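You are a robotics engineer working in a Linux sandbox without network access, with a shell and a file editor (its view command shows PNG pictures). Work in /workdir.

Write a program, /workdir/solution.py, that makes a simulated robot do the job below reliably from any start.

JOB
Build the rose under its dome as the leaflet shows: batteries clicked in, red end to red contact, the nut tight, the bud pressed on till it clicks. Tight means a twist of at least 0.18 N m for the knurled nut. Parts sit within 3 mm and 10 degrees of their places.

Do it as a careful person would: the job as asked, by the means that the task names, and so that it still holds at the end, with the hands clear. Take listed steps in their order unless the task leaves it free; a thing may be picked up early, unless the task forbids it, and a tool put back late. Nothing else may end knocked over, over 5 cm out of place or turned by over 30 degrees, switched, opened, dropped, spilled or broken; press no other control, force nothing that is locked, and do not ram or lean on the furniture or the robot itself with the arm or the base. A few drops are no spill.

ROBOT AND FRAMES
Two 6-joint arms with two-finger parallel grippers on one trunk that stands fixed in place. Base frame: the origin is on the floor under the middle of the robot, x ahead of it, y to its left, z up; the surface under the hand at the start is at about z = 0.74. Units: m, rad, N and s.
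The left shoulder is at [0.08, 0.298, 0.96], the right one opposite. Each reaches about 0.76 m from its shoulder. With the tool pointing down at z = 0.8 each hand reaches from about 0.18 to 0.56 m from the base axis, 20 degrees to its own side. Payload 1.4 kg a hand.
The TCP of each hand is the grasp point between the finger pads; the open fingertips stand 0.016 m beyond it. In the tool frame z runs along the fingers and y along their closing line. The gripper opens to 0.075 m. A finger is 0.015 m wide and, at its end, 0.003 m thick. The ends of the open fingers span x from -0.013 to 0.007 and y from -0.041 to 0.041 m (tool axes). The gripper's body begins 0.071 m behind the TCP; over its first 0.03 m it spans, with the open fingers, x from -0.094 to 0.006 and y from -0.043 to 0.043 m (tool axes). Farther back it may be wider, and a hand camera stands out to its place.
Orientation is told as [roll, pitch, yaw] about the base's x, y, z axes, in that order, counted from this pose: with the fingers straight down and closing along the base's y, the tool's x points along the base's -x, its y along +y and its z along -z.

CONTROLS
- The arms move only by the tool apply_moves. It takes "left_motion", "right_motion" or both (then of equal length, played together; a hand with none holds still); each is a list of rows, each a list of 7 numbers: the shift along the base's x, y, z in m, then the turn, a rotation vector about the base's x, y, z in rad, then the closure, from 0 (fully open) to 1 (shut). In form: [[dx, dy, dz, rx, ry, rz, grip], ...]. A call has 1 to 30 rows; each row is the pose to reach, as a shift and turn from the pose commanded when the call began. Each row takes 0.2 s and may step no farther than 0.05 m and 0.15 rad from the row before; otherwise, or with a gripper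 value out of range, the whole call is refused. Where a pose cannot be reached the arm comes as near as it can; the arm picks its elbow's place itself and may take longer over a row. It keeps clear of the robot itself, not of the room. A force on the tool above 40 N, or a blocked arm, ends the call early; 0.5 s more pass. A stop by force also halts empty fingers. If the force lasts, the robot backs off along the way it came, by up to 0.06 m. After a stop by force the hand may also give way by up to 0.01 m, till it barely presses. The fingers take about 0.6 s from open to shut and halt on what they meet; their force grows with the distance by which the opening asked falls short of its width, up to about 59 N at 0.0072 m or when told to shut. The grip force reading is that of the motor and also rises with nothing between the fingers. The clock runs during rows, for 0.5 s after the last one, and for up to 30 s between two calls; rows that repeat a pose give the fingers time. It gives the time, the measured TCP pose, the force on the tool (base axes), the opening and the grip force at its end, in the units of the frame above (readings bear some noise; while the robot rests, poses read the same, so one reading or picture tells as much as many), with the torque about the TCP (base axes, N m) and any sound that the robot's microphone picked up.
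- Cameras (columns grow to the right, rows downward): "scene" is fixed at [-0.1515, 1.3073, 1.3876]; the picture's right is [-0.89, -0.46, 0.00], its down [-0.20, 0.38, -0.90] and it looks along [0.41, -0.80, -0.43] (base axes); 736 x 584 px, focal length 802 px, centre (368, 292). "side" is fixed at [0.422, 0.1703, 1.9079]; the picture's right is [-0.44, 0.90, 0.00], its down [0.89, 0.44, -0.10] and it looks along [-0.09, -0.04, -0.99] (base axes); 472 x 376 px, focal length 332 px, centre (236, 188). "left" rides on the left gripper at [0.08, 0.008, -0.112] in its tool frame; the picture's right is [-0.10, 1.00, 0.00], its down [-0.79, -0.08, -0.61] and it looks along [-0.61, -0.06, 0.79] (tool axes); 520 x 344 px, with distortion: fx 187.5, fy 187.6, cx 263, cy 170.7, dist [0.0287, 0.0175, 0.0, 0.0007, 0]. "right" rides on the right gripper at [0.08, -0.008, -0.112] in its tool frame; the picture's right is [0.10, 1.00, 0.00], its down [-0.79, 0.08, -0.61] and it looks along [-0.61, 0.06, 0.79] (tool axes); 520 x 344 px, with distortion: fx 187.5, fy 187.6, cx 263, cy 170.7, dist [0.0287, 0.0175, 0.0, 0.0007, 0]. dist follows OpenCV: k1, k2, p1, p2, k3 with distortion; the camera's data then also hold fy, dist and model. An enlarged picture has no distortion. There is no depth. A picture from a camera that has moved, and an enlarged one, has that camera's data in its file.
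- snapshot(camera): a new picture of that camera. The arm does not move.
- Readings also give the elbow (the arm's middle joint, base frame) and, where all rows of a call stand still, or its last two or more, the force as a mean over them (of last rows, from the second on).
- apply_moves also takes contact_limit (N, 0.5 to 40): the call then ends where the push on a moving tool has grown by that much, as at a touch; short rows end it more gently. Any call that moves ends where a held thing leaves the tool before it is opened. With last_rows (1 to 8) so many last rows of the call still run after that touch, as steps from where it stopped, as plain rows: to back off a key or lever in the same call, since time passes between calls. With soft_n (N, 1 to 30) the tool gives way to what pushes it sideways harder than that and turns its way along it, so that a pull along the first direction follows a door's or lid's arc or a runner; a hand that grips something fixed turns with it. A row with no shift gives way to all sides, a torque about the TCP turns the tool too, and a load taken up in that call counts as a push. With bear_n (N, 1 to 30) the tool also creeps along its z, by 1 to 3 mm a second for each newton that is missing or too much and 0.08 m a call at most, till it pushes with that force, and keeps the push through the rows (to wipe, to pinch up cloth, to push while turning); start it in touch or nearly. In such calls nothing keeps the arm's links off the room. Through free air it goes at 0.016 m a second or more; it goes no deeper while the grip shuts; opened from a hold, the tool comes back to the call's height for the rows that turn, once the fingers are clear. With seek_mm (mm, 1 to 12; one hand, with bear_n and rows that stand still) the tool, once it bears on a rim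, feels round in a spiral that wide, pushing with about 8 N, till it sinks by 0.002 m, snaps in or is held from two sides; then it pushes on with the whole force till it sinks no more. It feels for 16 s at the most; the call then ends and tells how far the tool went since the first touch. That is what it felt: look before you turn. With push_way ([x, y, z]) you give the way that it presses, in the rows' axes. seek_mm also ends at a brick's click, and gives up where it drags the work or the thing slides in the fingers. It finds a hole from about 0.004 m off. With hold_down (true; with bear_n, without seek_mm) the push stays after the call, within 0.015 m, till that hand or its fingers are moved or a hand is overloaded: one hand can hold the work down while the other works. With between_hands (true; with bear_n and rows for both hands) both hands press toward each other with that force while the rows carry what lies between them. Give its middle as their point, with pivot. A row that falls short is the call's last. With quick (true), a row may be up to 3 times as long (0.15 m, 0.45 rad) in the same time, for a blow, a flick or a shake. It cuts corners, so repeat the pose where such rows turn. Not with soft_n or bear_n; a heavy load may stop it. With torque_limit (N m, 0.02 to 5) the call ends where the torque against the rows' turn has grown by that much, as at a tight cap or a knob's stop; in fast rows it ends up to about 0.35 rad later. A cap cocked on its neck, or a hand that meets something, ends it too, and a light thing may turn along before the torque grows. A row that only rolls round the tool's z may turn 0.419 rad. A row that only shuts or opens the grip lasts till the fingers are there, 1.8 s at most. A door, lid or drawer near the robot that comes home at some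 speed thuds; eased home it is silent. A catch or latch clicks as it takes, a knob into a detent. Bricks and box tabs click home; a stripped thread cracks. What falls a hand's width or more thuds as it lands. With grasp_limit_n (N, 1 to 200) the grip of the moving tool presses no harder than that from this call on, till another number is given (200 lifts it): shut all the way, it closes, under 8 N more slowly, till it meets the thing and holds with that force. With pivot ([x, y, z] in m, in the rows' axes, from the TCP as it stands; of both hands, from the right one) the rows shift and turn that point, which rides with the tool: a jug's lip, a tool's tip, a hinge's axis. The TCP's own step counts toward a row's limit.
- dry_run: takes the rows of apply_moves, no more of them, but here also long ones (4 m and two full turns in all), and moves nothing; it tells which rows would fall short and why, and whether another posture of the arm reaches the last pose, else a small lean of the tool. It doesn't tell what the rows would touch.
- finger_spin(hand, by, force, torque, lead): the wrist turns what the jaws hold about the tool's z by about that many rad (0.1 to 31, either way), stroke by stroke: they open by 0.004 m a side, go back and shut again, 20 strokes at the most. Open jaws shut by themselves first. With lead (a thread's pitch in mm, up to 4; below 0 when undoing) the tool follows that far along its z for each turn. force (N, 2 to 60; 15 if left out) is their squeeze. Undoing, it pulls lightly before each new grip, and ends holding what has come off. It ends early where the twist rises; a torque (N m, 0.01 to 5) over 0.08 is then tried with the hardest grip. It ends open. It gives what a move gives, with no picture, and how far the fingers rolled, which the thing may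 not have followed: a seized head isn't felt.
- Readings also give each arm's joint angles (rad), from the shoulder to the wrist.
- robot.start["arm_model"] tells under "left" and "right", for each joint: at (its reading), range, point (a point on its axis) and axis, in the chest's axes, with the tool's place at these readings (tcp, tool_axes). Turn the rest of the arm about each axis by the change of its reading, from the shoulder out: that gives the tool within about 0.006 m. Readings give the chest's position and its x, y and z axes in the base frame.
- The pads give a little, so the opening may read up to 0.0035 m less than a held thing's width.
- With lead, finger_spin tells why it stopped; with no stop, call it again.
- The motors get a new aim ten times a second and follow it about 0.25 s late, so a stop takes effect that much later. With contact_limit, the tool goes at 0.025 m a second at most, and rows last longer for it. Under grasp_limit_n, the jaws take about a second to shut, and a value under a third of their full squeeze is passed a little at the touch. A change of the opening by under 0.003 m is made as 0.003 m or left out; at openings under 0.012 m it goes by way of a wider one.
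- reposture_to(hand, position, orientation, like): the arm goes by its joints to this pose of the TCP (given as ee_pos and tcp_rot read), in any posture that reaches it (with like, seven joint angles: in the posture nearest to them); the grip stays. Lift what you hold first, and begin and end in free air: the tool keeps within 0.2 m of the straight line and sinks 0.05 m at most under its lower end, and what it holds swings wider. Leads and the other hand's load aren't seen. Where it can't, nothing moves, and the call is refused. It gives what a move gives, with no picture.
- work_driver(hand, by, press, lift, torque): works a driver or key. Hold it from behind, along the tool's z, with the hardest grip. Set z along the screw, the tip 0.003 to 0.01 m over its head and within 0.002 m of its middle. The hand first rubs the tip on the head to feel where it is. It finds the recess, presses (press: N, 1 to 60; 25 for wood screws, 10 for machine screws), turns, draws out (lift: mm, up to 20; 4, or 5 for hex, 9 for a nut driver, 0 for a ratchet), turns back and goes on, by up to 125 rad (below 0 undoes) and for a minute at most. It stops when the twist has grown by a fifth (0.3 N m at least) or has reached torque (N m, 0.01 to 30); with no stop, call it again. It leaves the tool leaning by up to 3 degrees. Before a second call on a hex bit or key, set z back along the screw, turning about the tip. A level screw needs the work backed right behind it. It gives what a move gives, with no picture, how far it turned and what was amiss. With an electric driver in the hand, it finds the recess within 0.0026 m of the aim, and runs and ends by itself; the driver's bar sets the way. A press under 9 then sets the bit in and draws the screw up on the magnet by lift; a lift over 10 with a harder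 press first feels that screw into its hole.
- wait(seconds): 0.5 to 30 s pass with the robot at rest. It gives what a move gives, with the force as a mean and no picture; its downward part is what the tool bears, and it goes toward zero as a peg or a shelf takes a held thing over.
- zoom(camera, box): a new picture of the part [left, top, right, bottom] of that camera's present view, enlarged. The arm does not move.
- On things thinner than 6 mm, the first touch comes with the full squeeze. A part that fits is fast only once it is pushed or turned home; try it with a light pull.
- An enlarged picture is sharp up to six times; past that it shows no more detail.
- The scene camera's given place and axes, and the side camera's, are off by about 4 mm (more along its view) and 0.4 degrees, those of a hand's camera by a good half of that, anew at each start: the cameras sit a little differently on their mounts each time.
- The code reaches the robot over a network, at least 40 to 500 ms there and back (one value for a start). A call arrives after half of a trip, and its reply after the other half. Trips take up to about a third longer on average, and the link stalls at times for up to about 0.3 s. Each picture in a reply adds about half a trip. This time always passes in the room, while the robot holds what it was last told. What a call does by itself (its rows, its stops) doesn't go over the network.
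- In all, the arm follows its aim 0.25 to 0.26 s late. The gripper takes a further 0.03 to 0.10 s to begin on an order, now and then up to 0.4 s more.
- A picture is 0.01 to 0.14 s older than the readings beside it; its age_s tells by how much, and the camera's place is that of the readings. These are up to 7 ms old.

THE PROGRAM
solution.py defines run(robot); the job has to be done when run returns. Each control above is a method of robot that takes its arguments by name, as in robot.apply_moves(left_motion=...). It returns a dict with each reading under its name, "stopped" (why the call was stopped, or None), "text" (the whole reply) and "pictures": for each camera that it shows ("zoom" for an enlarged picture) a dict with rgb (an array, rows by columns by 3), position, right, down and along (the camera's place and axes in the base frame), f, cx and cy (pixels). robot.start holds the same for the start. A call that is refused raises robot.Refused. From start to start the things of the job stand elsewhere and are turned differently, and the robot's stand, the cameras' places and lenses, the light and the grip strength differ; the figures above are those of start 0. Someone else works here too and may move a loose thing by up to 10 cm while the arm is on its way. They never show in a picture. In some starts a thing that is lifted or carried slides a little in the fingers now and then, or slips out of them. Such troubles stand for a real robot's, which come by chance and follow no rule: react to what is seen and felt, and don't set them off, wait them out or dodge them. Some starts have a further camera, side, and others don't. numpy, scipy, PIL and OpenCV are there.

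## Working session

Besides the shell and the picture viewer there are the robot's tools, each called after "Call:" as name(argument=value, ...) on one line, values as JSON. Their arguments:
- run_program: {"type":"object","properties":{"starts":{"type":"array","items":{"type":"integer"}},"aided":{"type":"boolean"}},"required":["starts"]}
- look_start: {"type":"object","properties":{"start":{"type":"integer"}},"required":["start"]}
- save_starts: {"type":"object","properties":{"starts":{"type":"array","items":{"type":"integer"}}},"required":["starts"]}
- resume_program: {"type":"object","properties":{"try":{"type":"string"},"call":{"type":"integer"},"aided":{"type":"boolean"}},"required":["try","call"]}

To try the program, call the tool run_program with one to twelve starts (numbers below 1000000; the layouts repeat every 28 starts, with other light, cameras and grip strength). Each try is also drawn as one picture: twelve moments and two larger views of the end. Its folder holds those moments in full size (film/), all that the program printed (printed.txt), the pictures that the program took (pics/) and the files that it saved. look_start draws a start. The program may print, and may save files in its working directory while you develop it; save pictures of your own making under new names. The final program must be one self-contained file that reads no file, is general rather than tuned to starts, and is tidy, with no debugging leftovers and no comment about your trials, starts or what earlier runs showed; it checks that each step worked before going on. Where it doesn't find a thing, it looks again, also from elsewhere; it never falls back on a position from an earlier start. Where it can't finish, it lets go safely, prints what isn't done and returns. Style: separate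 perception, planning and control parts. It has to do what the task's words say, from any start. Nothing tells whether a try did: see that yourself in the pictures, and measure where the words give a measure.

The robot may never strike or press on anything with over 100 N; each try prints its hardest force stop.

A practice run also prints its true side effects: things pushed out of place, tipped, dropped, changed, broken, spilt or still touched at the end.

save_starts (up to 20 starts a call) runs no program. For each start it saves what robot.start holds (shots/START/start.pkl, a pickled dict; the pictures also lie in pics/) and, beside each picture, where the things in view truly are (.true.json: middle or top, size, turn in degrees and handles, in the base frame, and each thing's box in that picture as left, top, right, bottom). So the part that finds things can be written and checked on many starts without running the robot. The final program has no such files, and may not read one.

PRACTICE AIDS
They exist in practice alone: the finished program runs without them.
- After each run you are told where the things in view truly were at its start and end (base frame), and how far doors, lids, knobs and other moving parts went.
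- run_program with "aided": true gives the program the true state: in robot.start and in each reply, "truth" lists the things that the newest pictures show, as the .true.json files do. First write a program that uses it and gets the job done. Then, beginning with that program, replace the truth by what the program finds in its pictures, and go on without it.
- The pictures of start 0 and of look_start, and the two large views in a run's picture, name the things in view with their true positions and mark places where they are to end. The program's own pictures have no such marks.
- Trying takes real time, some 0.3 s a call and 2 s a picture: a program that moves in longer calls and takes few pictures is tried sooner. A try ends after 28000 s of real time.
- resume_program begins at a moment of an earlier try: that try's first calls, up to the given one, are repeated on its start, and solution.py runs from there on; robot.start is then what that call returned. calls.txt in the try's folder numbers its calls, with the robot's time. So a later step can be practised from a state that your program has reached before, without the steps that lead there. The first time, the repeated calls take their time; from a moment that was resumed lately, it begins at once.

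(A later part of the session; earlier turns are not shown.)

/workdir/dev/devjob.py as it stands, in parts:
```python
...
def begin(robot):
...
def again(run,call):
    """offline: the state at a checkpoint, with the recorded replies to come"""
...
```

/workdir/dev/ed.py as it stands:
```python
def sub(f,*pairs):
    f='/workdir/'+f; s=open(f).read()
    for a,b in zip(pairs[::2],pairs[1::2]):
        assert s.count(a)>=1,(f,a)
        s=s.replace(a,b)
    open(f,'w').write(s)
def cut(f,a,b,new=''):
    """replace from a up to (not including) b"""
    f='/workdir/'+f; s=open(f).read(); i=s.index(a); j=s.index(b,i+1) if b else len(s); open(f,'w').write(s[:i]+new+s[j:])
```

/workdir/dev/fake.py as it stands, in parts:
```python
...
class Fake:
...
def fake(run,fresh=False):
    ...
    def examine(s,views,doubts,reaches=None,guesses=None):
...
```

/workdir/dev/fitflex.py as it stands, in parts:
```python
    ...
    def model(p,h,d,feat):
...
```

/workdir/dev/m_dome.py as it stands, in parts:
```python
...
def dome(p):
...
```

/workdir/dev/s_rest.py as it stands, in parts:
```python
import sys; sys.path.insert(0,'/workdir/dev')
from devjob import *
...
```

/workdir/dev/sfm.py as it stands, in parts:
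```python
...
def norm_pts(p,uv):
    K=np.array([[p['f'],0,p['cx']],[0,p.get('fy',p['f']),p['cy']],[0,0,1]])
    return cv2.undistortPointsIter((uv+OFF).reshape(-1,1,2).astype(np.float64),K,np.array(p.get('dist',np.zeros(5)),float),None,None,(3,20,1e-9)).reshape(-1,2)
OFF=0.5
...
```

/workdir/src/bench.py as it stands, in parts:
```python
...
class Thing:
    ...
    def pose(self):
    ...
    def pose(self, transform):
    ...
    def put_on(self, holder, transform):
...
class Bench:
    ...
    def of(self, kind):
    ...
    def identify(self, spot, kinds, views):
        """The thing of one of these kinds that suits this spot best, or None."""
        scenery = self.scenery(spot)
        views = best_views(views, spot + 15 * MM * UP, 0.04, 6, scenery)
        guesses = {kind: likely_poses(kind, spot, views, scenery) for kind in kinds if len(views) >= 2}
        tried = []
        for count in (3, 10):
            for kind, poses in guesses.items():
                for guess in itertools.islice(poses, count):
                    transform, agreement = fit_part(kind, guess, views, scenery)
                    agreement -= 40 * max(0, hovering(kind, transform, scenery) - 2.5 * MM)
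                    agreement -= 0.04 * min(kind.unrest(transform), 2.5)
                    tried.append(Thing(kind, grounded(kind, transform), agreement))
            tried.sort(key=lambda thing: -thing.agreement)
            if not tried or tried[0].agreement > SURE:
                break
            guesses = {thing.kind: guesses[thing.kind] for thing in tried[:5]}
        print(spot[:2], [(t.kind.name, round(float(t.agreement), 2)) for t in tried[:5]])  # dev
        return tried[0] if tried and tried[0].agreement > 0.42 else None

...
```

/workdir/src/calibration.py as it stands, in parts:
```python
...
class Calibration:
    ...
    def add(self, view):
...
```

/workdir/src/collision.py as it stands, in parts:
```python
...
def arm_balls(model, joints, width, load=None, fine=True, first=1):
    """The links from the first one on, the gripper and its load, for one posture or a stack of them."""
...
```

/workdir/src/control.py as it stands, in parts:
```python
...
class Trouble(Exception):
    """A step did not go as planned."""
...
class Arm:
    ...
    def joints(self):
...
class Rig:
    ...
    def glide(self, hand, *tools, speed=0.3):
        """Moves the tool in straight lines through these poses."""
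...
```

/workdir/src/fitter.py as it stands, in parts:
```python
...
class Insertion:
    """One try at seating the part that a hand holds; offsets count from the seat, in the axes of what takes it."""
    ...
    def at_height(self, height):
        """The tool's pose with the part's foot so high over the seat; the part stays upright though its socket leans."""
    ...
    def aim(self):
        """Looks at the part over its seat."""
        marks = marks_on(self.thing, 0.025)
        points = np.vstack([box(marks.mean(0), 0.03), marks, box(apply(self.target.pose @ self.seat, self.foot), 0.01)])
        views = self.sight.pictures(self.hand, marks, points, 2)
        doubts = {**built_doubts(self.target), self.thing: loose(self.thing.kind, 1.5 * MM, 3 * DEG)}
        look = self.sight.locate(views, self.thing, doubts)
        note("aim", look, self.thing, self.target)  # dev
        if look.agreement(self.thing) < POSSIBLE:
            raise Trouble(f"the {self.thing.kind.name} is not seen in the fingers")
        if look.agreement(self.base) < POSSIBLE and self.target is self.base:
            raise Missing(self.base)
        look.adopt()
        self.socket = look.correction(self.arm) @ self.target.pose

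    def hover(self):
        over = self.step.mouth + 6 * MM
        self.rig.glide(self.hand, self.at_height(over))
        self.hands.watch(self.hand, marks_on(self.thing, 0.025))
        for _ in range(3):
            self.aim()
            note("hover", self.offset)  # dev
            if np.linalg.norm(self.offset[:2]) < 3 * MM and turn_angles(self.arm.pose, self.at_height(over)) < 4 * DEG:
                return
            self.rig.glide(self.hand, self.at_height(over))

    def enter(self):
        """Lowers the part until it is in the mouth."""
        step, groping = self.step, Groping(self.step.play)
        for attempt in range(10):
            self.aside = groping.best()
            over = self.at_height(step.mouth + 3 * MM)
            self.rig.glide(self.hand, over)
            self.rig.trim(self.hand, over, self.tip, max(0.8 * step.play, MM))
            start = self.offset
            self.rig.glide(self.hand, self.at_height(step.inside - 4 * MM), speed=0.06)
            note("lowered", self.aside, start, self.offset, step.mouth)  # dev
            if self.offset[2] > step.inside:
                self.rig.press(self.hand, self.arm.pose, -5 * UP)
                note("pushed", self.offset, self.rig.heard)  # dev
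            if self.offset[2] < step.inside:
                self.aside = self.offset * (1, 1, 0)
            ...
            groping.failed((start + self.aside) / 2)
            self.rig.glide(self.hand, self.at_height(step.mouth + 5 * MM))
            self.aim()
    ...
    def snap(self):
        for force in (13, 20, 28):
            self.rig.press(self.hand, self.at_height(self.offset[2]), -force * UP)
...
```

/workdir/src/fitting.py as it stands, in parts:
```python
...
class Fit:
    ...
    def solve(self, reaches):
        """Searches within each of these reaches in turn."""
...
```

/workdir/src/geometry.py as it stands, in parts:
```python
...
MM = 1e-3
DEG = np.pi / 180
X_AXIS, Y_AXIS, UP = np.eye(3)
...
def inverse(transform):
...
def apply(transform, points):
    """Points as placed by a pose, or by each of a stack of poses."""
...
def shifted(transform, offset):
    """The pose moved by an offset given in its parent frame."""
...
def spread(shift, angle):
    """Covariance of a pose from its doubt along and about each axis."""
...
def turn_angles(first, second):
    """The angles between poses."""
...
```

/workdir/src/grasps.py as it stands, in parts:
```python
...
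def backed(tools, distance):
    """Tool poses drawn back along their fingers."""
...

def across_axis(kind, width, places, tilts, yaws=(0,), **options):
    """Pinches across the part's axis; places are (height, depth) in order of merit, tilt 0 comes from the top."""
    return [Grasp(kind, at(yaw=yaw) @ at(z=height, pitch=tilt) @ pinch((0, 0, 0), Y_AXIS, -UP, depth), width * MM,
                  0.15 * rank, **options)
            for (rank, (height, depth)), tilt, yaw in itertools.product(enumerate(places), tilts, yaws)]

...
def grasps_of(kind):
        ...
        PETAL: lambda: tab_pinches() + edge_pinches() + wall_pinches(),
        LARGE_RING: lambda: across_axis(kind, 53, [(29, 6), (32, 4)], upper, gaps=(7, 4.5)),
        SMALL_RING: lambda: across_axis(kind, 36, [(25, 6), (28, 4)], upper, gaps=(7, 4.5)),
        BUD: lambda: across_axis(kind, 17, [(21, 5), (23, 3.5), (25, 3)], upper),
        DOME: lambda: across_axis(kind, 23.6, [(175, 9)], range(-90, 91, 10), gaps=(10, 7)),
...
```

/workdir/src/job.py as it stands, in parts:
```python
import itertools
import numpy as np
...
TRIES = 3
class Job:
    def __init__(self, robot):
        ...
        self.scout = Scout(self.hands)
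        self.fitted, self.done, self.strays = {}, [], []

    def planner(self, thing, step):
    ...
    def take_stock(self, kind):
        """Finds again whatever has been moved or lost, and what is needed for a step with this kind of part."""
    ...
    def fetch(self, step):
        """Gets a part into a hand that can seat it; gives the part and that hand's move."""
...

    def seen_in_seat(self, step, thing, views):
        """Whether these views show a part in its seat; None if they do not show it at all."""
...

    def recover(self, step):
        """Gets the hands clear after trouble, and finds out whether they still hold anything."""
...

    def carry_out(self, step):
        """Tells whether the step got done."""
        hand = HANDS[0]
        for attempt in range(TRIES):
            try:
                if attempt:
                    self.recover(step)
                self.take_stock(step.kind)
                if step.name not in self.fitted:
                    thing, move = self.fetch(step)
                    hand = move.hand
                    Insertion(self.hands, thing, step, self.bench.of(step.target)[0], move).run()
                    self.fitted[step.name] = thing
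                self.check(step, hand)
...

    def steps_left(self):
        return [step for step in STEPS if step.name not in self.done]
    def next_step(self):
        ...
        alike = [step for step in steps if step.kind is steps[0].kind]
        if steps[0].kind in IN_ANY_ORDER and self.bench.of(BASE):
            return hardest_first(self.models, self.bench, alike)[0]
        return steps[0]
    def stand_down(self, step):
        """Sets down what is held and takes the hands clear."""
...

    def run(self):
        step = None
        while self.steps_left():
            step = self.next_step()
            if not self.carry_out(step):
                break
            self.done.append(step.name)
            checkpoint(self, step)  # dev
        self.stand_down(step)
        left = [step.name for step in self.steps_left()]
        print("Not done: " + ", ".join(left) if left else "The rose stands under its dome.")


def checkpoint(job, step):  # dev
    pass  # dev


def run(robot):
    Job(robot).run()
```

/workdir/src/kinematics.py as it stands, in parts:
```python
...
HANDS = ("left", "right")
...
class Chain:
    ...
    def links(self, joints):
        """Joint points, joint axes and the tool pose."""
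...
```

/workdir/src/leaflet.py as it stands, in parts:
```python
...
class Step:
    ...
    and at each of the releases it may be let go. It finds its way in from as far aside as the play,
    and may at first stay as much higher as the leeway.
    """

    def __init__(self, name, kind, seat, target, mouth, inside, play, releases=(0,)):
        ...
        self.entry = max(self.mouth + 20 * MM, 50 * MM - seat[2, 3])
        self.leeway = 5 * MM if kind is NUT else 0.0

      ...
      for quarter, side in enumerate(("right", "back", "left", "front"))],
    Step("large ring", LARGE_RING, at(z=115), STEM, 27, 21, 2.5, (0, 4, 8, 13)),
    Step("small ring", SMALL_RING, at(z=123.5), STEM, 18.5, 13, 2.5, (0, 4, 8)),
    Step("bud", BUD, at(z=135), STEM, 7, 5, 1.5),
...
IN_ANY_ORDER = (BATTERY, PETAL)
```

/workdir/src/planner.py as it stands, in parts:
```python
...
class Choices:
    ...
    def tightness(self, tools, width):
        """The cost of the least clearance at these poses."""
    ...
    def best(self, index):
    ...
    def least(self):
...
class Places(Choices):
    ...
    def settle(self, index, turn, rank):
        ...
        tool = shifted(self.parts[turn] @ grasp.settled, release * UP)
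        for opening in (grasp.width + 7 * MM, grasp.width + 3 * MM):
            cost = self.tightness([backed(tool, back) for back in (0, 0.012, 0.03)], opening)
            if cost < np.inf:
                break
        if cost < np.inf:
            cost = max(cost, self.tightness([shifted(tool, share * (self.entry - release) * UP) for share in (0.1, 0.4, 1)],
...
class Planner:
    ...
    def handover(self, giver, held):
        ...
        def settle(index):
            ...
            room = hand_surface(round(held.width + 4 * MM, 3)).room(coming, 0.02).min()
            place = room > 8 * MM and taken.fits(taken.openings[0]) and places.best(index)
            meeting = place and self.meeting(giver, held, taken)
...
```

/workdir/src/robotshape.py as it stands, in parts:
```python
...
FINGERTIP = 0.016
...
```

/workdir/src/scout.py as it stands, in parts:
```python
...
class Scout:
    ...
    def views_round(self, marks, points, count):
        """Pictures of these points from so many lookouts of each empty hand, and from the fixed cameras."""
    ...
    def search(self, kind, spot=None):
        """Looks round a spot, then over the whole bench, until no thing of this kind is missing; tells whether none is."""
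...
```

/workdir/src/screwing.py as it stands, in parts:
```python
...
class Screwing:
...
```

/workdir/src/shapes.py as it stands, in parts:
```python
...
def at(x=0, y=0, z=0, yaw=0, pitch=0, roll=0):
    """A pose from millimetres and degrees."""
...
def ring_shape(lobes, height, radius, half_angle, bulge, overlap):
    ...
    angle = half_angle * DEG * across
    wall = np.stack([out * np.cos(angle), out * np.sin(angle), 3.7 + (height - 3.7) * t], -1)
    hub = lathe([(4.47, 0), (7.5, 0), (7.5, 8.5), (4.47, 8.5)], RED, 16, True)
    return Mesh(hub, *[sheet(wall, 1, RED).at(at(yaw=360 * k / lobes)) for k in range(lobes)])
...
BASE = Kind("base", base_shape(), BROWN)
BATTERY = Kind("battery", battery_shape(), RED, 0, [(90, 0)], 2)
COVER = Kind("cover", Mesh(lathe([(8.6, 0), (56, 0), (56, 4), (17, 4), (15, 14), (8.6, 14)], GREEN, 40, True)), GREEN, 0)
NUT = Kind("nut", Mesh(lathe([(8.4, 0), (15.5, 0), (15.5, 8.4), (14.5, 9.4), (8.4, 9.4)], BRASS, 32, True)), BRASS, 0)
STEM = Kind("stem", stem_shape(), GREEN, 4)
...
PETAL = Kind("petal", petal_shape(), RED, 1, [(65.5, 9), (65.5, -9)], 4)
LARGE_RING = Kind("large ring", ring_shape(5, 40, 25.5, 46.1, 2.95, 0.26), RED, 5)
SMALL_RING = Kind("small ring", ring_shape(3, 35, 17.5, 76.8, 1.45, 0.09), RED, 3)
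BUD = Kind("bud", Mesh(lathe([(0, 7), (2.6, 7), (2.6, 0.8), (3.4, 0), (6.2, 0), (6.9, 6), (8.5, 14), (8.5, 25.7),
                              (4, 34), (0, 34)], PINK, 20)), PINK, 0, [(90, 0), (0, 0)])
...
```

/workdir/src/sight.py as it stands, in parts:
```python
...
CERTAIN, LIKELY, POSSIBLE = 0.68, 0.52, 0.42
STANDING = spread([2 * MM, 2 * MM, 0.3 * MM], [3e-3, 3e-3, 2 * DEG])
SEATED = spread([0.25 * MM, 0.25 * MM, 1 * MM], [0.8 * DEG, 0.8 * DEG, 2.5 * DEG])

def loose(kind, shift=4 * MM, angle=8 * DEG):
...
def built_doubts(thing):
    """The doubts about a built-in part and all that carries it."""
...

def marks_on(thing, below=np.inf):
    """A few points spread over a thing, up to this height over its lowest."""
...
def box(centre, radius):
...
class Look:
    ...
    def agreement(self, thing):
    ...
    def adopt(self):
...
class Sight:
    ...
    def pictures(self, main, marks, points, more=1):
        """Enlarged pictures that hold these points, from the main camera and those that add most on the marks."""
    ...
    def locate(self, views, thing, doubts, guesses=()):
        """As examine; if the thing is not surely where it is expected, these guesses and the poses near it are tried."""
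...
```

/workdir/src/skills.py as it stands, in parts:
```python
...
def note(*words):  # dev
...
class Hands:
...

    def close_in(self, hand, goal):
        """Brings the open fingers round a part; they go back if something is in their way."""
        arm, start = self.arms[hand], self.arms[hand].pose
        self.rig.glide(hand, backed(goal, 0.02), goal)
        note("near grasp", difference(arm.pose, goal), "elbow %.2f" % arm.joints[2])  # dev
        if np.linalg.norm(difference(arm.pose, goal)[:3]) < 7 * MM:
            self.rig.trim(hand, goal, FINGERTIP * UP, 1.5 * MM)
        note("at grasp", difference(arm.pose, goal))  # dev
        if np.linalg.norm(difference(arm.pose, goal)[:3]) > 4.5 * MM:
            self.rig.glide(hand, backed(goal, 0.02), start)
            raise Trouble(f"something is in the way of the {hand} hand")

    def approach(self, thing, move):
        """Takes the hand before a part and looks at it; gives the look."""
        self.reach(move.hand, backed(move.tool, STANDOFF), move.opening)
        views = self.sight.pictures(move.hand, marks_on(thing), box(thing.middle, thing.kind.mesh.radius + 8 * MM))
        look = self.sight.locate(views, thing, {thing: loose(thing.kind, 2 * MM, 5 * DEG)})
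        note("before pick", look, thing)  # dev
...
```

```bash
cd /workdir; sed -n 8,51p src/robotshape.py; cat > /tmp/e.py <<'E'
import sys; sys.path.insert(0,'/workdir/dev')
from ed import *
sub('src/shapes.py','3.7 + (height - 3.7) * t','5.3 + (height - 5.3) * t','(7.5, 8.5), (4.47, 8.5)','(7.5, 10), (4.47, 10)','ring_shape(5, 40,','ring_shape(5, 41.6,','ring_shape(3, 35,','ring_shape(3, 36.6,')
sub('src/grasps.py','[(29, 6), (32, 4)]','[(33, 5.5), (34.5, 4)]','[(25, 6), (28, 4)]','[(29.5, 4)]',
'''        BUD: lambda: across_axis(kind, 17, [(21, 5), (23, 3.5), (25, 3)], upper),''',
'''        BUD: lambda: (across_axis(kind, 17, [(24, 4), (22, 4)], upper, passes=True)
                      + across_axis(kind, 15.5, [(10, 4), (8, 4), (7, 2.5)], sideways, places=False)),''')
sub('src/leaflet.py','STEM, 27, 21, 2.5, (0, 4, 8, 13))','STEM, 27, 21, 2.5, (8, 13))','at(z=123.5), STEM, 18.5, 13, 2.5, (0, 4, 8))','at(z=125), STEM, 17, 13, 2.5, (9, 11))',
'''        self.leeway =''','''        self.sighting = self.mouth + (19 if kind in (SMALL_RING, BUD) else 6) * MM
        self.leeway =''','''and may at first stay as much higher as the leeway.''','''and may at first stay as much higher as the leeway.
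    It comes straight down from the entry; at the sighting height, what takes it can be seen past it.''')
sub('src/planner.py','''        for opening in (grasp.width + 7 * MM, grasp.width + 3 * MM):
            cost = self.tightness([backed(tool, back) for back in (0, 0.012, 0.03)], opening)
            if cost < np.inf:
                break
''','''        way, opening = [backed(tool, back) for back in (0, 0.012, 0.03)], grasp.width + 7 * MM
        cost = self.tightness(way, opening)
        if cost > 0.1:
            opening = grasp.width + 3 * MM
            cost = self.tightness(way, opening) + 0.1
''','place = room > 8 * MM and','place = room > 6 * MM and')
sub('src/sight.py','SEATED = spread([0.25 * MM, 0.25 * MM, 1 * MM], [0.8 * DEG, 0.8 * DEG, 2.5 * DEG])','SEATED = spread([0.25 * MM, 0.25 * MM, 0.4 * MM], [1.2 * DEG, 1.2 * DEG, 2.5 * DEG])',
'''def marks_on(''','''def neighbour_doubts(bench, holder, spot):
    """The doubts about what carries a part, and about the other parts that it carries near this spot."""
    return {**built_doubts(holder), **{thing: SEATED for thing in bench.things
                                       if thing.holder is holder and np.linalg.norm(thing.middle - spot) < 0.035}}


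def marks_on(''')
sub('src/fitter.py','''        doubts = {**built_doubts(self.target), self.thing: loose(self.thing.kind, 1.5 * MM, 3 * DEG)}
''','''        doubts = {**neighbour_doubts(self.hands.bench, self.target, seat), self.thing: loose(self.thing.kind, 1.5 * MM, 3 * DEG)}
''','''        marks = marks_on(self.thing, 0.025)
        points = np.vstack([box(marks.mean(0), 0.03), marks, box(apply(self.target.pose @ self.seat, self.foot), 0.01)])
''','''        marks, seat = marks_on(self.thing, 0.025), apply(self.target.pose @ self.seat, self.foot)
        points = np.vstack([box(marks.mean(0), 0.03), marks, box(seat, 0.01)])
''','over = self.step.mouth + 6 * MM','over = self.step.sighting','self.at_height(step.mouth + 5 * MM))','self.at_height(step.sighting))')
cut('src/skills.py','    def close_in(self','    def approach(self','''    def close_in(self, hand, goal):
        """Brings the open fingers round a part; if they end up aside, they go back and come again."""
        arm, start, aim = self.arms[hand], self.arms[hand].pose, goal
        for tolerance in (2.2 * MM, 2.6 * MM, 3.2 * MM):
            self.rig.glide(hand, backed(aim, 0.02), aim)
            miss = apply(goal, FINGERTIP * UP) - apply(arm.pose, FINGERTIP * UP)
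            note("at grasp", -miss, "elbow %.2f" % arm.joints[2])  # dev
            if np.linalg.norm(miss) < tolerance:
                return
            self.rig.glide(hand, backed(aim, 0.02))
            if np.linalg.norm(miss) > 7 * MM:
                break
            aim = shifted(aim, 0.5 * miss)
        self.rig.glide(hand, start)
        raise Trouble(f"something is in the way of the {hand} hand")

''')
cut('src/job.py','    def seen_in_seat(','    def recover(','''    def inspect(self, step, views):
        """Looks for a part in and above its seat; gives the look, and whether it has the part in the seat."""
        thing = self.fitted[step.name]
        seat = inverse(thing.holder.place) @ thing.place
        higher = [shifted(seat, height * UP) for height in np.arange(6 * MM, step.mouth + 6 * MM, 6 * MM)]
        doubts = {**neighbour_doubts(self.bench, thing.holder, thing.middle), thing: loose(thing.kind, 2.5 * MM, 4 * DEG)}
        look = self.sight.locate(views, thing, doubts, higher)
        found = look.links[thing].pose
        miss = apply(found, thing.kind.mesh.middle) - apply(seat, thing.kind.mesh.middle)
        miss[2] -= np.clip(miss[2], 0, step.leeway)
        lean = turn_angles(found, seat) if thing.kind.symmetry in (1, 4) else np.arccos(min(1, found[:3, 2] @ seat[:3, 2]))
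        note("CHECK", look, thing, thing.holder, miss, "%.0f" % (lean / DEG))  # dev
        return look, look.agreement(thing) > LIKELY and abs(miss).max() < 3.5 * MM and lean < 10 * DEG

    def unfit(self, name, transform):
        """Counts a part as loose again."""
        thing = self.fitted.pop(name)
        thing.put_on(None, transform)
        self.done.discard(name)
        return thing

    def audit(self, views):
        """Strikes off the parts that these views show to be gone from their seats."""
        for name, thing in reversed(list(self.fitted.items())):
            look = self.sight.examine(views, built_doubts(thing))
            share, count = look.fit.agreement(look.links[thing])
            note("audit", name, "%.2f" % share, count)  # dev
            if share < 0.25 and count > 150 and not any(other.holder is thing for other in self.fitted.values()):
                self.strays.append(self.unfit(name, thing.pose))

    def check(self, step, hand):
        """Makes sure that a part that was let go is in its seat; one that is seen nowhere else is taken to be."""
        thing = self.fitted[step.name]
        marks, points = marks_on(thing), box(thing.middle, thing.kind.mesh.radius + 0.01)
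        look, seated = self.inspect(step, self.sight.pictures(hand, marks, points, 2))
        if not seated:
            views = self.scout.views_round(marks, box(thing.middle, thing.kind.mesh.radius + 0.03), 2)
            look, seated = self.inspect(step, views)
        if seated:
            look.adopt()
        elif look.agreement(thing) > LIKELY:
            self.unfit(step.name, thing.holder.pose @ look.links[thing].pose)
        else:
            self.audit(views)
            if step.name in self.fitted and self.scout.lies_elsewhere(thing):
                self.bench.things.remove(self.unfit(step.name, thing.pose))
        if step.name not in self.fitted:
            raise Trouble("it is not in its seat")

''')
cut('src/job.py','    def carry_out(','    def steps_left(','''    def carry_out(self, step):
        hand = HANDS[0]
        if step.name not in self.fitted:
            thing, move = self.fetch(step)
            hand = move.hand
            Insertion(self.hands, thing, step, self.bench.of(step.target)[0], move).run()
            self.fitted[step.name] = thing
        self.check(step, hand)
        if step.kind is NUT:
            Screwing(self.hands, self.fitted[step.name], self.bench.of(BASE)[0]).run()
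        self.done.add(step.name)

''')
cut('src/job.py','    def run(self):','def checkpoint(','''    def run(self):
        failures, step, troubled = collections.Counter(), None, False
        while self.steps_left() and max(failures.values(), default=0) < TRIES:
            try:
                if troubled:
                    self.recover(step)
                step = self.next_step()
                self.take_stock(step.kind)
                self.carry_out(step)
                troubled = False
                checkpoint(self, step)  # dev
            except Trouble as trouble:
                print(f"{step.name}: {trouble}")
                note("TROUBLE", str(trouble))  # dev
                self.strays += [trouble.thing] if isinstance(trouble, Missing) else []
                failures[step.name] += 1
                troubled = True
        self.stand_down(step)
        left = [step.name for step in self.steps_left()]
        print("Not done: " + ", ".join(left) if left else "The rose stands under its dome.")


''')
sub('src/job.py','import itertools','import collections','self.fitted, self.done, self.strays = {}, [], []','self.fitted, self.done, self.strays = {}, set(), []',
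'''        if steps[0].kind in IN_ANY_ORDER and self.bench.of(BASE):
''','''        begun = [step for step in alike if step.name in self.fitted]
        if begun:
            return begun[0]
        if steps[0].kind in IN_ANY_ORDER and self.bench.of(BASE):
''')
open('/workdir/src/scout.py','a').write('''
    def lies_elsewhere(self, thing):
        """Whether one more loose thing of a built-in part's kind turns up on the bench."""
        self.bench.things.remove(thing)
        try:
            return self.search(thing.kind, thing.middle)
        finally:
            self.bench.things.append(thing)
''')
sub('src/bench.py',"        print(spot[:2], [(t.kind.name","        tried and print(spot[:2], [(t.kind.name")
E
python3 /tmp/e.py; export OMP_NUM_THREADS=1; rm -f tmp/lay/*; cd dev;  timeout 550 python3 fake.py 012_start8 2>&1 | tail -20;  sed -n '/===== large/,$p' ../tmp/fake/notes.txt | grep "PLAN\|seat\|stage\|handover\|TROU" | head -20
```

```text
# ----------------------------------------------------------------------------
# The robot's own shape.
# ----------------------------------------------------------------------------
FULL_OPENING = 0.075
FINGERTIP = 0.016


def finger_rings(gap):
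    """Sections of the finger on the tool's +y side, this many millimetres from the middle."""
    levels = [(16, -4.4, 1.6), (14.5, -5.6, 3.2), (0, -18.6, 6), (-10, -27.4, 7.7), (-20, -36.4, 11.3),
              (-33, -48.1, 17), (-43, -60.9, 21.1), (-50, -74.5, 23.9), (-55, -92, 25.4), (-62, -94, 25)]
    return np.array([[(6.2, (16 - z) * 0.05, z), (6.2, outer, z), (back, outer, z), (back, (16 - z) * 0.05, z)]
                     for z, back, outer in levels]) + (0, gap, 0)


PALM = Mesh(block((-95, -44, -90), (7, 44, -62), DARK), block((-95, -16, -111), (-74, 16, -90), DARK),
            rod(30, -200, -90, DARK).at(at(-44)), block((-15, -5, -131), (80, 5, -119), DARK),
            block((-12, -13, 0), (12, 13, 26), DARK).at(at(80, 0, -113, pitch=142)))
ARM_LINKS = [Mesh(rod(48, -105, 45, DARK)),
             Mesh(rod(42, 0, 264, UNKNOWN), rod(42, -48, 48, DARK).at(at(z=264, roll=90))),
             Mesh(rod(38, 30, 245, UNKNOWN).at(at(z=60, pitch=90)), rod(40, 0, 70, DARK).at(at(15, pitch=20)),
                  rod(36, -42, 42, DARK).at(at(245, 0, 60, roll=90))),
             Mesh(rod(33, 38, 105, DARK).at(at(z=-74, pitch=90)), block((-30, -34, -50), (62, 34, 0), DARK))]
STAND = Mesh(block((-85, -435, 790), (165, 435, 856), DARK), rod(30, 850, 1700, DARK).at(at(-45)))


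@lru_cache(64)
def fingers_shape(width):
    return Mesh(*[capped(finger_rings(width / 2 / MM) * (1, side, 1), DARK) for side in (1, -1)])


def link_poses(model, joints):
    """The poses of the arm's links up to the wrist, then of the tool, at these true joint angles."""
    ends = np.array([pose(point) for point in model.chain.points[:5]] + [model.chain.tool])
    return (model.foot @ model.chain.carried(joints) @ ends)[..., [0, 1, 2, 3, 5], :, :]


def robot_shapes(stances, fingers=True):
    """The robot's meshes with their poses."""
    placed = [(STAND, np.eye(4))]
    for stance in stances.values():
        poses = link_poses(stance.model, stance.true_joints)
        placed += [*zip([*ARM_LINKS, PALM], poses), *[(fingers_shape(stance.width), poses[-1])] * fingers]
    return placed
  File "/workdir/src/job.py", line 56, in pick_up
    planners = [self.planner(thing, step) for thing in list(filter(self.on_base, things)) or things]
                ~~~~~~~~~~~~^^^^^^^^^^^^^
  File "/workdir/src/job.py", line 36, in planner
    return Planner(self.models, self.bench, thing, step)
  File "/workdir/src/planner.py", line 169, in __init__
    self.grasps = grasps_of(self.kind)
                  ~~~~~~~~~^^^^^^^^^^^
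  File "/workdir/src/grasps.py", line 96, in grasps_of
    return {
           ~
    ...<12 lines>...
        DOME: lambda: across_axis(kind, 23.6, [(175, 9)], range(-90, 91, 10), gaps=(10, 7)),
        ~~~~~~~~~~~~~~~~~~~~~~~~~~~~~~~~~~~~~~~~~~~~~~~~~~~~~~~~~~~~~~~~~~~~~~~~~~~~~~~~~~~~
    }[kind]()
    ~~~~~~~^^
  File "/workdir/src/grasps.py", line 108, in <lambda>
    + across_axis(kind, 15.5, [(10, 4), (8, 4), (7, 2.5)], sideways, places=False)),
      ~~~~~~~~~~~^^^^^^^^^^^^^^^^^^^^^^^^^^^^^^^^^^^^^^^^^^^^^^^^^^^^^^^^^^^^^^^^^
TypeError: across_axis() got multiple values for argument 'places'
[219] PLAN small ring left 0.7 35.8
[223] seat 0.5 37.0 9.0
```

```bash
cd /workdir; python3 - <<'E'
import sys; sys.path.insert(0,'/workdir/dev')
from ed import *
sub('src/grasps.py','def across_axis(kind, width, places,','def across_axis(kind, width, spots,','places are (height, depth)','spots are (height, depth)','enumerate(places)','enumerate(spots)')
E
export OMP_NUM_THREADS=1; cd dev;  timeout 550 python3 fake.py 012_start8 2>&1 | tail -20;  sed -n '/===== large/,$p' ../tmp/fake/notes.txt | grep "PLAN\|seat\|stage\|handover\|TROU" | head -20
```

```text
bud: no hand can seat the bud
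bud: no hand can seat the bud
bud: no hand can seat the bud
Not done: bud, dome
012_start8 92s robot 712s
[219] PLAN small ring left 0.7 35.8
[223] seat 0.5 37.0 9.0
[230] PLAN bud left 4.0 14.6
[234] stage [540. 295. 748.6]
[238] PLAN bud left 4.0 13.0
[242] stage [540. 295. 748.6]
[245] PLAN bud left 4.0 13.0
[249] stage [540. 295. 748.6]
[252] PLAN bud left 4.0 13.0
[256] stage [540. 295. 748.6]
[259] PLAN bud left 4.0 13.0
[263] stage [540. 295. 748.6]
[266] PLAN bud left 4.0 13.0
[270] stage [540. 295. 748.6]
[273] TROUBLE no hand can seat the bud
[273] PLAN bud left 4.0 13.0
[277] stage [540. 295. 748.6]
[280] PLAN bud left 4.0 13.0
[284] stage [540. 295. 748.6]
[287] PLAN bud left 4.0 13.0
```

```bash
cd /workdir/dev; export OMP_NUM_THREADS=1; cat > t.py <<'E'
from fake import *
J=fake('012_start8'); b=J.bench; base=b.of(BASE)[0]; print(base.middle)
for s in STEPS[:15]:
    t=[t for t in b.of(s.kind) if t.holder is None][0]; t.put_on(base,base.pose@s.seat)
pl=J.planner(b.of(BUD)[0],STEPS[15])
for h in HANDS:
    P=pl.places[h]; print(h,[(i,round(np.arctan2(-g.pose[0,2],-g.pose[2,2])/DEG),round(P.least[i],1),P.best(i) and round(P.best(i).cost,1)) for i,g in enumerate(pl.grasps) if P.least[i]<9 and i<42])
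P=pl.places['right']; i=10; g=pl.grasps[i]; k=P.bounds[i,:,0].argmin(); tool=P.parts[k]@g.pose
for w in (17,20,24):
    B=arm_balls(P.model,P.model.solve(tool),w*MM); d=P.obstacles.tree.query(B[:,:3])[0]-B[:,3]; j=d.argmin(); print(w,d.min(),apply(inverse(base.pose),B[j,:3]),apply(inverse(tool),B[j,:3]))
E
python3 t.py 2>&1 | sed 's/np.float64//g'
```

```text
[ 0.4762 -0.1469  0.7668]
left [(2, -96, (1.0), None), (3, -84, (0.6), None), (4, -72, (0.5), None), (5, -60, (0.3), None), (6, -48, (0.2), None), (7, -36, (0.2), None), (23, -96, (1.0), None), (24, -84, (0.6), None), (25, -72, (0.5), None), (26, -60, (0.3), None), (27, -48, (0.2), None), (28, -36, (0.2), None)]
right [(3, -84, (0.6), None), (4, -72, (0.5), None), (5, -60, (0.3), None), (6, -48, (0.2), None), (7, -36, (0.1), None), (8, -24, (0.1), None), (9, -12, (0.0), None), (10, 0, (0.3), None), (11, 12, (0.1), None), (12, 24, (0.1), None), (13, 36, (0.1), None), (14, 48, (0.2), None), (15, 60, (0.4), None), (16, 72, (0.5), None), (24, -84, (0.6), None), (25, -72, (0.5), None), (26, -60, (0.3), None), (27, -48, (0.2), None), (28, -36, (0.1), None), (29, -24, (0.1), None), (30, -12, (0.0), None), (31, 0, (0.2), None), (32, 12, (0.1), None), (33, 24, (0.1), None), (34, 36, (0.1), None), (35, 48, (0.2), None), (36, 60, (0.4), None), (37, 72, (0.5), None)]
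17 0.0018704757939620835 [-0.0011 -0.0151  0.161 ] [-0.0094  0.0126  0.01  ]
20 0.0010058118184949811 [-0.0003 -0.0164  0.161 ] [-0.0094  0.0141  0.01  ]
24 -6.736807157389291e-06 [-0.0037  0.0158  0.158 ] [ 0.0038 -0.0155  0.013 ]
```

```bash
cd /workdir; python3 - <<'E'
import sys; sys.path.insert(0,'/workdir/dev')
from ed import *
sub('src/grasps.py','[(24, 4), (22, 4)], upper, passes','[(25.5, 4), (26.5, 4)], upper, passes')
E
export OMP_NUM_THREADS=1; cd dev; python3 t.py 2>&1 | sed 's/np.float64//g' | cut -c1-700;  timeout 550 python3 fake.py 012_start8 2>&1 | tail -20;  sed -n '/===== large/,$p' ../tmp/fake/notes.txt | grep "PLAN\|seat\|stage\|handover\|TROU" | head -12
```

```text
[ 0.4762 -0.1469  0.7668]
left [(2, -96, (1.0), None), (3, -84, (0.6), None), (4, -72, (0.5), None), (5, -60, (0.3), None), (6, -48, (0.2), None), (7, -36, (0.2), None), (23, -96, (1.0), None), (24, -84, (0.6), None), (25, -72, (0.5), None), (26, -60, (0.3), None), (27, -48, (0.2), None), (28, -36, (0.2), None)]
right [(3, -84, (0.6), None), (4, -72, (0.5), None), (5, -60, (0.3), None), (6, -48, (0.2), None), (7, -36, (0.1), None), (8, -24, (0.1), None), (9, -12, (0.0), (0.7)), (10, 0, (0.3), (1.0)), (11, 12, (0.1), None), (12, 24, (0.1), None), (13, 36, (0.1), None), (14, 48, (0.2), None), (15, 60, (0.4), None), (16, 72, (0.5), None), (24, -84, (0.6), None), (25, -72, (0.5), None), (26, -60, (0.3), None), (27, -48, (0.2), None), (28, -36, (0.1), None), (29, -24, (0.1), (0.7)), (30, -12, (0.0), (0.6)), (31, 0, (0.3), (0.9)), (32, 12, (0.1), (0.7)), (33, 24, (0.1), None), (34, 36, (0.1), None), (35, 48, (0.2), None), (36, 60, (0.4), None), (37, 72, (0.5), None)]
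17 0.002192044580665247 [ 0.0122 -0.0068  0.1603] [0.0062 0.012  0.0122]
20 0.001080784168032882 [-0.0007  0.0152  0.1597] [ 0.0061 -0.0135  0.0128]
24 -3.253663591681449e-05 [-0.0037  0.0158  0.1595] [ 0.0038 -0.0155  0.013 ]
The rose stands under its dome.
012_start8 34s robot 600s
[219] PLAN small ring left 0.7 35.8
[223] seat 0.5 37.0 9.0
[230] PLAN bud left 4.0 14.6
[234] stage [ 345. -110. 748.6]
[238] PLAN bud left 4.1 13.0
[244] before handover bud 0.90 d[0.0 0.0 0.0 0deg]
[248] seat 0.9 1.1 0.0
[255] PLAN dome right 0.3 31.0
[259] seat 0.2 31.0 0.0
```

```bash
cd /workdir; cat > solution.py <<'E'
import sys; sys.path.insert(0,'/workdir/dev')
from devjob import *
def run(robot):
    J=begin(robot)
    J.done|={s.name for s in STEPS if s.kind in (BATTERY,COVER,NUT,PETAL)}
    J.run()
E
python3 - <<'E'
import sys; sys.path.insert(0,'/workdir/dev')
from ed import *
sub('src/fitter.py','for force in (13, 20, 28):','for force in (4, 8, 13, 20, 28):')
E
```

```text
(no output)
```

Call:
run_program(starts=[5,6])

```text
start 5: the program ran to its end; ended at 198 s after 188 calls; force stops 0; side effects: none; picture: runs/025_start5/film.png
truly, at the start (base frame, m): dome base middle [0.361, -0.223, 0.767], turned -74.0 degrees; battery cover middle [0.367, -0.521, 0.747], turned -89.0 degrees; rose stem middle [0.515, -0.063, 0.799], turned -94.0 degrees; rose leaf middle [0.369, 0.006, 0.757], turned 103.0 degrees; rose leaf middle [0.614, 0.23, 0.745], turned 95.0 degrees; rose leaf middle [0.339, -0.082, 0.75], turned 115.0 degrees; rose calyx middle [0.551, 0.238, 0.75], turned -117.0 degrees; outer petal middle [0.33, 0.35, 0.744], turned -82.0 degrees; outer petal middle [0.684, 0.059, 0.744], turned 76.0 degrees; outer petal middle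 [0.562, -0.279, 0.744], turned -144.0 degrees; outer petal middle [0.402, 0.285, 0.744], turned -82.0 degrees; large petal ring middle [0.514, 0.016, 0.776], turned -4.0 degrees; small petal ring middle [0.499, -0.151, 0.757], turned -6.0 degrees; clear dome middle [0.529, -0.481, 0.831], turned 33.0 degrees; battery middle [0.597, -0.243, 0.747], turned 92.0 degrees; battery middle [0.598, -0.319, 0.747], turned 162.0 degrees
truly, at the end (base frame, m): dome base middle [0.361, -0.223, 0.767], turned -74.0 degrees; battery cover middle [0.367, -0.521, 0.747], turned -89.0 degrees; rose stem middle [0.361, -0.222, 0.826], turned 16.0 degrees; rose leaf middle [0.355, -0.202, 0.818], turned 106.0 degrees; rose leaf middle [0.614, 0.23, 0.745], turned 95.0 degrees; rose leaf middle [0.34, -0.229, 0.804], turned -164.0 degrees; rose calyx middle [0.551, 0.238, 0.75], turned -117.0 degrees; outer petal middle [0.33, 0.35, 0.744], turned -82.0 degrees; outer petal middle [0.684, 0.059, 0.744], turned 76.0 degrees; outer petal middle [0.562, -0.279, 0.744], turned -144.0 degrees; outer petal middle [0.402, 0.285, 0.744], turned -82.0 degrees; large petal ring middle [0.514, 0.016, 0.776], turned -4.0 degrees; small petal ring middle [0.499, -0.151, 0.757], turned -6.0 degrees; clear dome middle [0.529, -0.481, 0.831], turned 33.0 degrees; battery middle [0.597, -0.243, 0.747], turned 92.0 degrees; battery middle [0.598, -0.319, 0.747], turned 162.0 degrees
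front leaf: something is in the way of the right hand
right leaf: no hand can pick up the leaf
right leaf: no hand can pick up the leaf
right leaf: no hand can pick up the leaf
Not done: right leaf, calyx, large ring, small ring, bud, dome

start 6: the program ran to its end; ended at 624 s after 495 calls; force stops 0; side effects: none; picture: runs/025_start6/film.png
truly, at the start (base frame, m): dome base middle [0.482, -0.109, 0.767], turned -82.0 degrees; battery cover middle [0.343, -0.411, 0.747], turned -113.0 degrees; rose stem middle [0.484, 0.027, 0.799], turned -85.0 degrees; rose leaf middle [0.286, 0.209, 0.745], turned 109.0 degrees; rose leaf middle [0.356, 0.324, 0.745], turned -21.0 degrees; rose leaf middle [0.274, 0.017, 0.745], turned 73.0 degrees; rose calyx middle [0.359, 0.218, 0.761], turned 84.0 degrees; outer petal middle [0.769, 0.154, 0.744], turned -177.0 degrees; outer petal middle [0.727, 0.262, 0.744], turned -156.0 degrees; outer petal middle [0.75, 0.027, 0.744], turned 132.0 degrees; outer petal middle [0.535, -0.205, 0.744], turned -59.0 degrees; large petal ring middle [0.596, 0.051, 0.76], turned 103.0 degrees; small petal ring middle [0.569, 0.326, 0.757], turned 41.0 degrees; clear dome middle [0.497, -0.452, 0.831], turned 178.0 degrees; battery middle [0.338, -0.136, 0.747], turned 22.0 degrees; battery middle [0.511, -0.348, 0.747], turned 48.0 degrees
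truly, at the end (base frame, m): dome base middle [0.482, -0.109, 0.767], turned -82.0 degrees; battery cover middle [0.343, -0.411, 0.747], turned -113.0 degrees; rose stem middle [0.483, -0.108, 0.826], turned -82.0 degrees; rose leaf middle [0.486, -0.13, 0.833], turned -82.0 degrees; rose leaf middle [0.461, -0.112, 0.805], turned -172.0 degrees; rose leaf middle [0.48, -0.087, 0.819], turned 98.0 degrees; rose calyx middle [0.483, -0.108, 0.845], turned 97.0 degrees; outer petal middle [0.769, 0.154, 0.744], turned -177.0 degrees; outer petal middle [0.727, 0.262, 0.744], turned -156.0 degrees; outer petal middle [0.75, 0.027, 0.744], turned 132.0 degrees; outer petal middle [0.535, -0.205, 0.744], turned -59.0 degrees; large petal ring middle [0.484, -0.108, 0.875], turned 59.0 degrees; small petal ring middle [0.484, -0.108, 0.882], turned 38.0 degrees; clear dome middle [0.497, -0.452, 0.831], turned 178.0 degrees; battery middle [0.338, -0.136, 0.747], turned 22.0 degrees; battery middle [0.511, -0.348, 0.747], turned 48.0 degrees
bud: no hand can seat the bud
bud: no hand can seat the bud
bud: no hand can seat the bud
Not done: bud, dome
```

```bash
cd /workdir; wc -l src/*.py dev/*.py; ls runs | tail -12; cat src/leaflet.py
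```

```text
    84 src/armmodel.py
   199 src/bench.py
   220 src/calibration.py
    74 src/cameras.py
   152 src/collision.py
    54 src/colours.py
   217 src/control.py
   143 src/fitter.py
   179 src/fitting.py
   106 src/geometry.py
   110 src/grasps.py
   212 src/job.py
   100 src/kinematics.py
    53 src/leaflet.py
   104 src/meshes.py
   336 src/planner.py
    51 src/robotshape.py
   117 src/scout.py
   126 src/screwing.py
   163 src/shapes.py
   146 src/sight.py
   226 src/skills.py
   245 src/spotting.py
    69 src/survey.py
   126 src/views.py
    81 dev/basic.py
    31 dev/calib_log.py
     8 dev/colors.py
    60 dev/d_survey.py
    51 dev/devjob.py
    16 dev/draw.py
     9 dev/ed.py
    47 dev/fake.py
    43 dev/fitflex.py
    53 dev/harness.py
    17 dev/lags.py
    16 dev/layouts.py
    15 dev/look.py
     4 dev/looks.py
    23 dev/m_arm.py
    21 dev/m_base.py
    28 dev/m_boards.py
    11 dev/m_bud.py
    14 dev/m_calyx.py
    18 dev/m_dome.py
    15 dev/m_grip.py
    30 dev/m_grip2.py
    25 dev/m_grip3.py
    22 dev/m_label.py
    10 dev/m_lay.py
    25 dev/m_leaf.py
    14 dev/m_leaflet.py
    33 dev/m_ortho.py
    34 dev/m_petal.py
    23 dev/m_petal2.py
    29 dev/m_rest.py
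    50 dev/m_ring.py
    12 dev/m_stand.py
    74 dev/mfit.py
    63 dev/pba.py
    23 dev/s_battery.py
    47 dev/s_first.py
    14 dev/s_rest.py
    87 dev/sfm.py
     8 dev/show.py
    10 dev/t.py
    27 dev/t_cal.py
    38 dev/t_det.py
    25 dev/t_fric.py
    24 dev/t_kin.py
    13 dev/t_off.py
    34 dev/t_plan.py
    16 dev/t_stick.py
    14 dev/t_stiff.py
    16 dev/t_trim.py
    15 dev/t_x.py
  5048 total
016_start8
017_start2
018_start2
019_start2
020_start2
021_start2
022_start2
023_start2
024_start2
024_start4
025_start5
025_start6
import numpy as np
from geometry import *
from shapes import *

# ----------------------------------------------------------------------------
# The steps of the leaflet.
# ----------------------------------------------------------------------------


class Step:
    """A part's seat in the base's frame and the kind of part that takes it. Lengths are given in millimetres.

    Heights count from the seat: at the mouth the part first meets what takes it, below inside it is surely in,
    and at each of the releases it may be let go. It finds its way in from as far aside as the play,
    and may at first stay as much higher as the leeway.
    It comes straight down from the entry; at the sighting height, what takes it can be seen past it.
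    """

    def __init__(self, name, kind, seat, target, mouth, inside, play, releases=(0,)):
        self.name, self.kind, self.seat, self.target = name, kind, seat, target
        self.mouth, self.inside, self.play, self.releases = mouth * MM, inside * MM, play * MM, np.array(releases) * MM
        self.entry = max(self.mouth + 20 * MM, 50 * MM - seat[2, 3])
        self.sighting = self.mouth + (19 if kind in (SMALL_RING, BUD) else 6) * MM
        self.leeway = 5 * MM if kind is NUT else 0.0


STEM_TOP = 142


def on_stem(name, kind, height, yaw=0):
    mouth = STEM_TOP - height
    return Step(name, kind, at(z=height, yaw=yaw), STEM, mouth, mouth - 10, 1.4, np.linspace(0, mouth - 20, 4))


STEPS = [
    Step("front battery", BATTERY, at(0, -BATTERY_SIDE, BATTERY_HEIGHT, pitch=90), BASE, 12, 8, 1.5),
    Step("back battery", BATTERY, at(0, BATTERY_SIDE, BATTERY_HEIGHT, pitch=90), BASE, 12, 8, 1.5),
    Step("cover", COVER, at(z=30), BASE, 24, 20, 1.4, (0, 8)),
    Step("nut", NUT, at(z=44.6), BASE, 9.4, 7.4, 1.2),
    Step("stem", STEM, at(z=30), BASE, 24, 20, 0.8),
    on_stem("front leaf", LEAF, 54, -90),
    on_stem("left leaf", LEAF, 68, 180),
    on_stem("right leaf", LEAF, 82),
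    on_stem("calyx", CALYX, 96),
    *[Step(f"{side} petal", PETAL, at(yaw=90 * quarter) @ at(PETAL_CIRCLE, 0, 115), CALYX, 12, 8, 1.0)
      for quarter, side in enumerate(("right", "back", "left", "front"))],
    Step("large ring", LARGE_RING, at(z=115), STEM, 27, 21, 2.5, (8, 13)),
    Step("small ring", SMALL_RING, at(z=125), STEM, 17, 13, 2.5, (9, 11)),
    Step("bud", BUD, at(z=135), STEM, 7, 5, 1.5),
    Step("dome", DOME, at(z=30), BASE, 6, 3, 3),
]
STEPS[-1].entry = 157 * MM
IN_ANY_ORDER = (BATTERY, PETAL)
```

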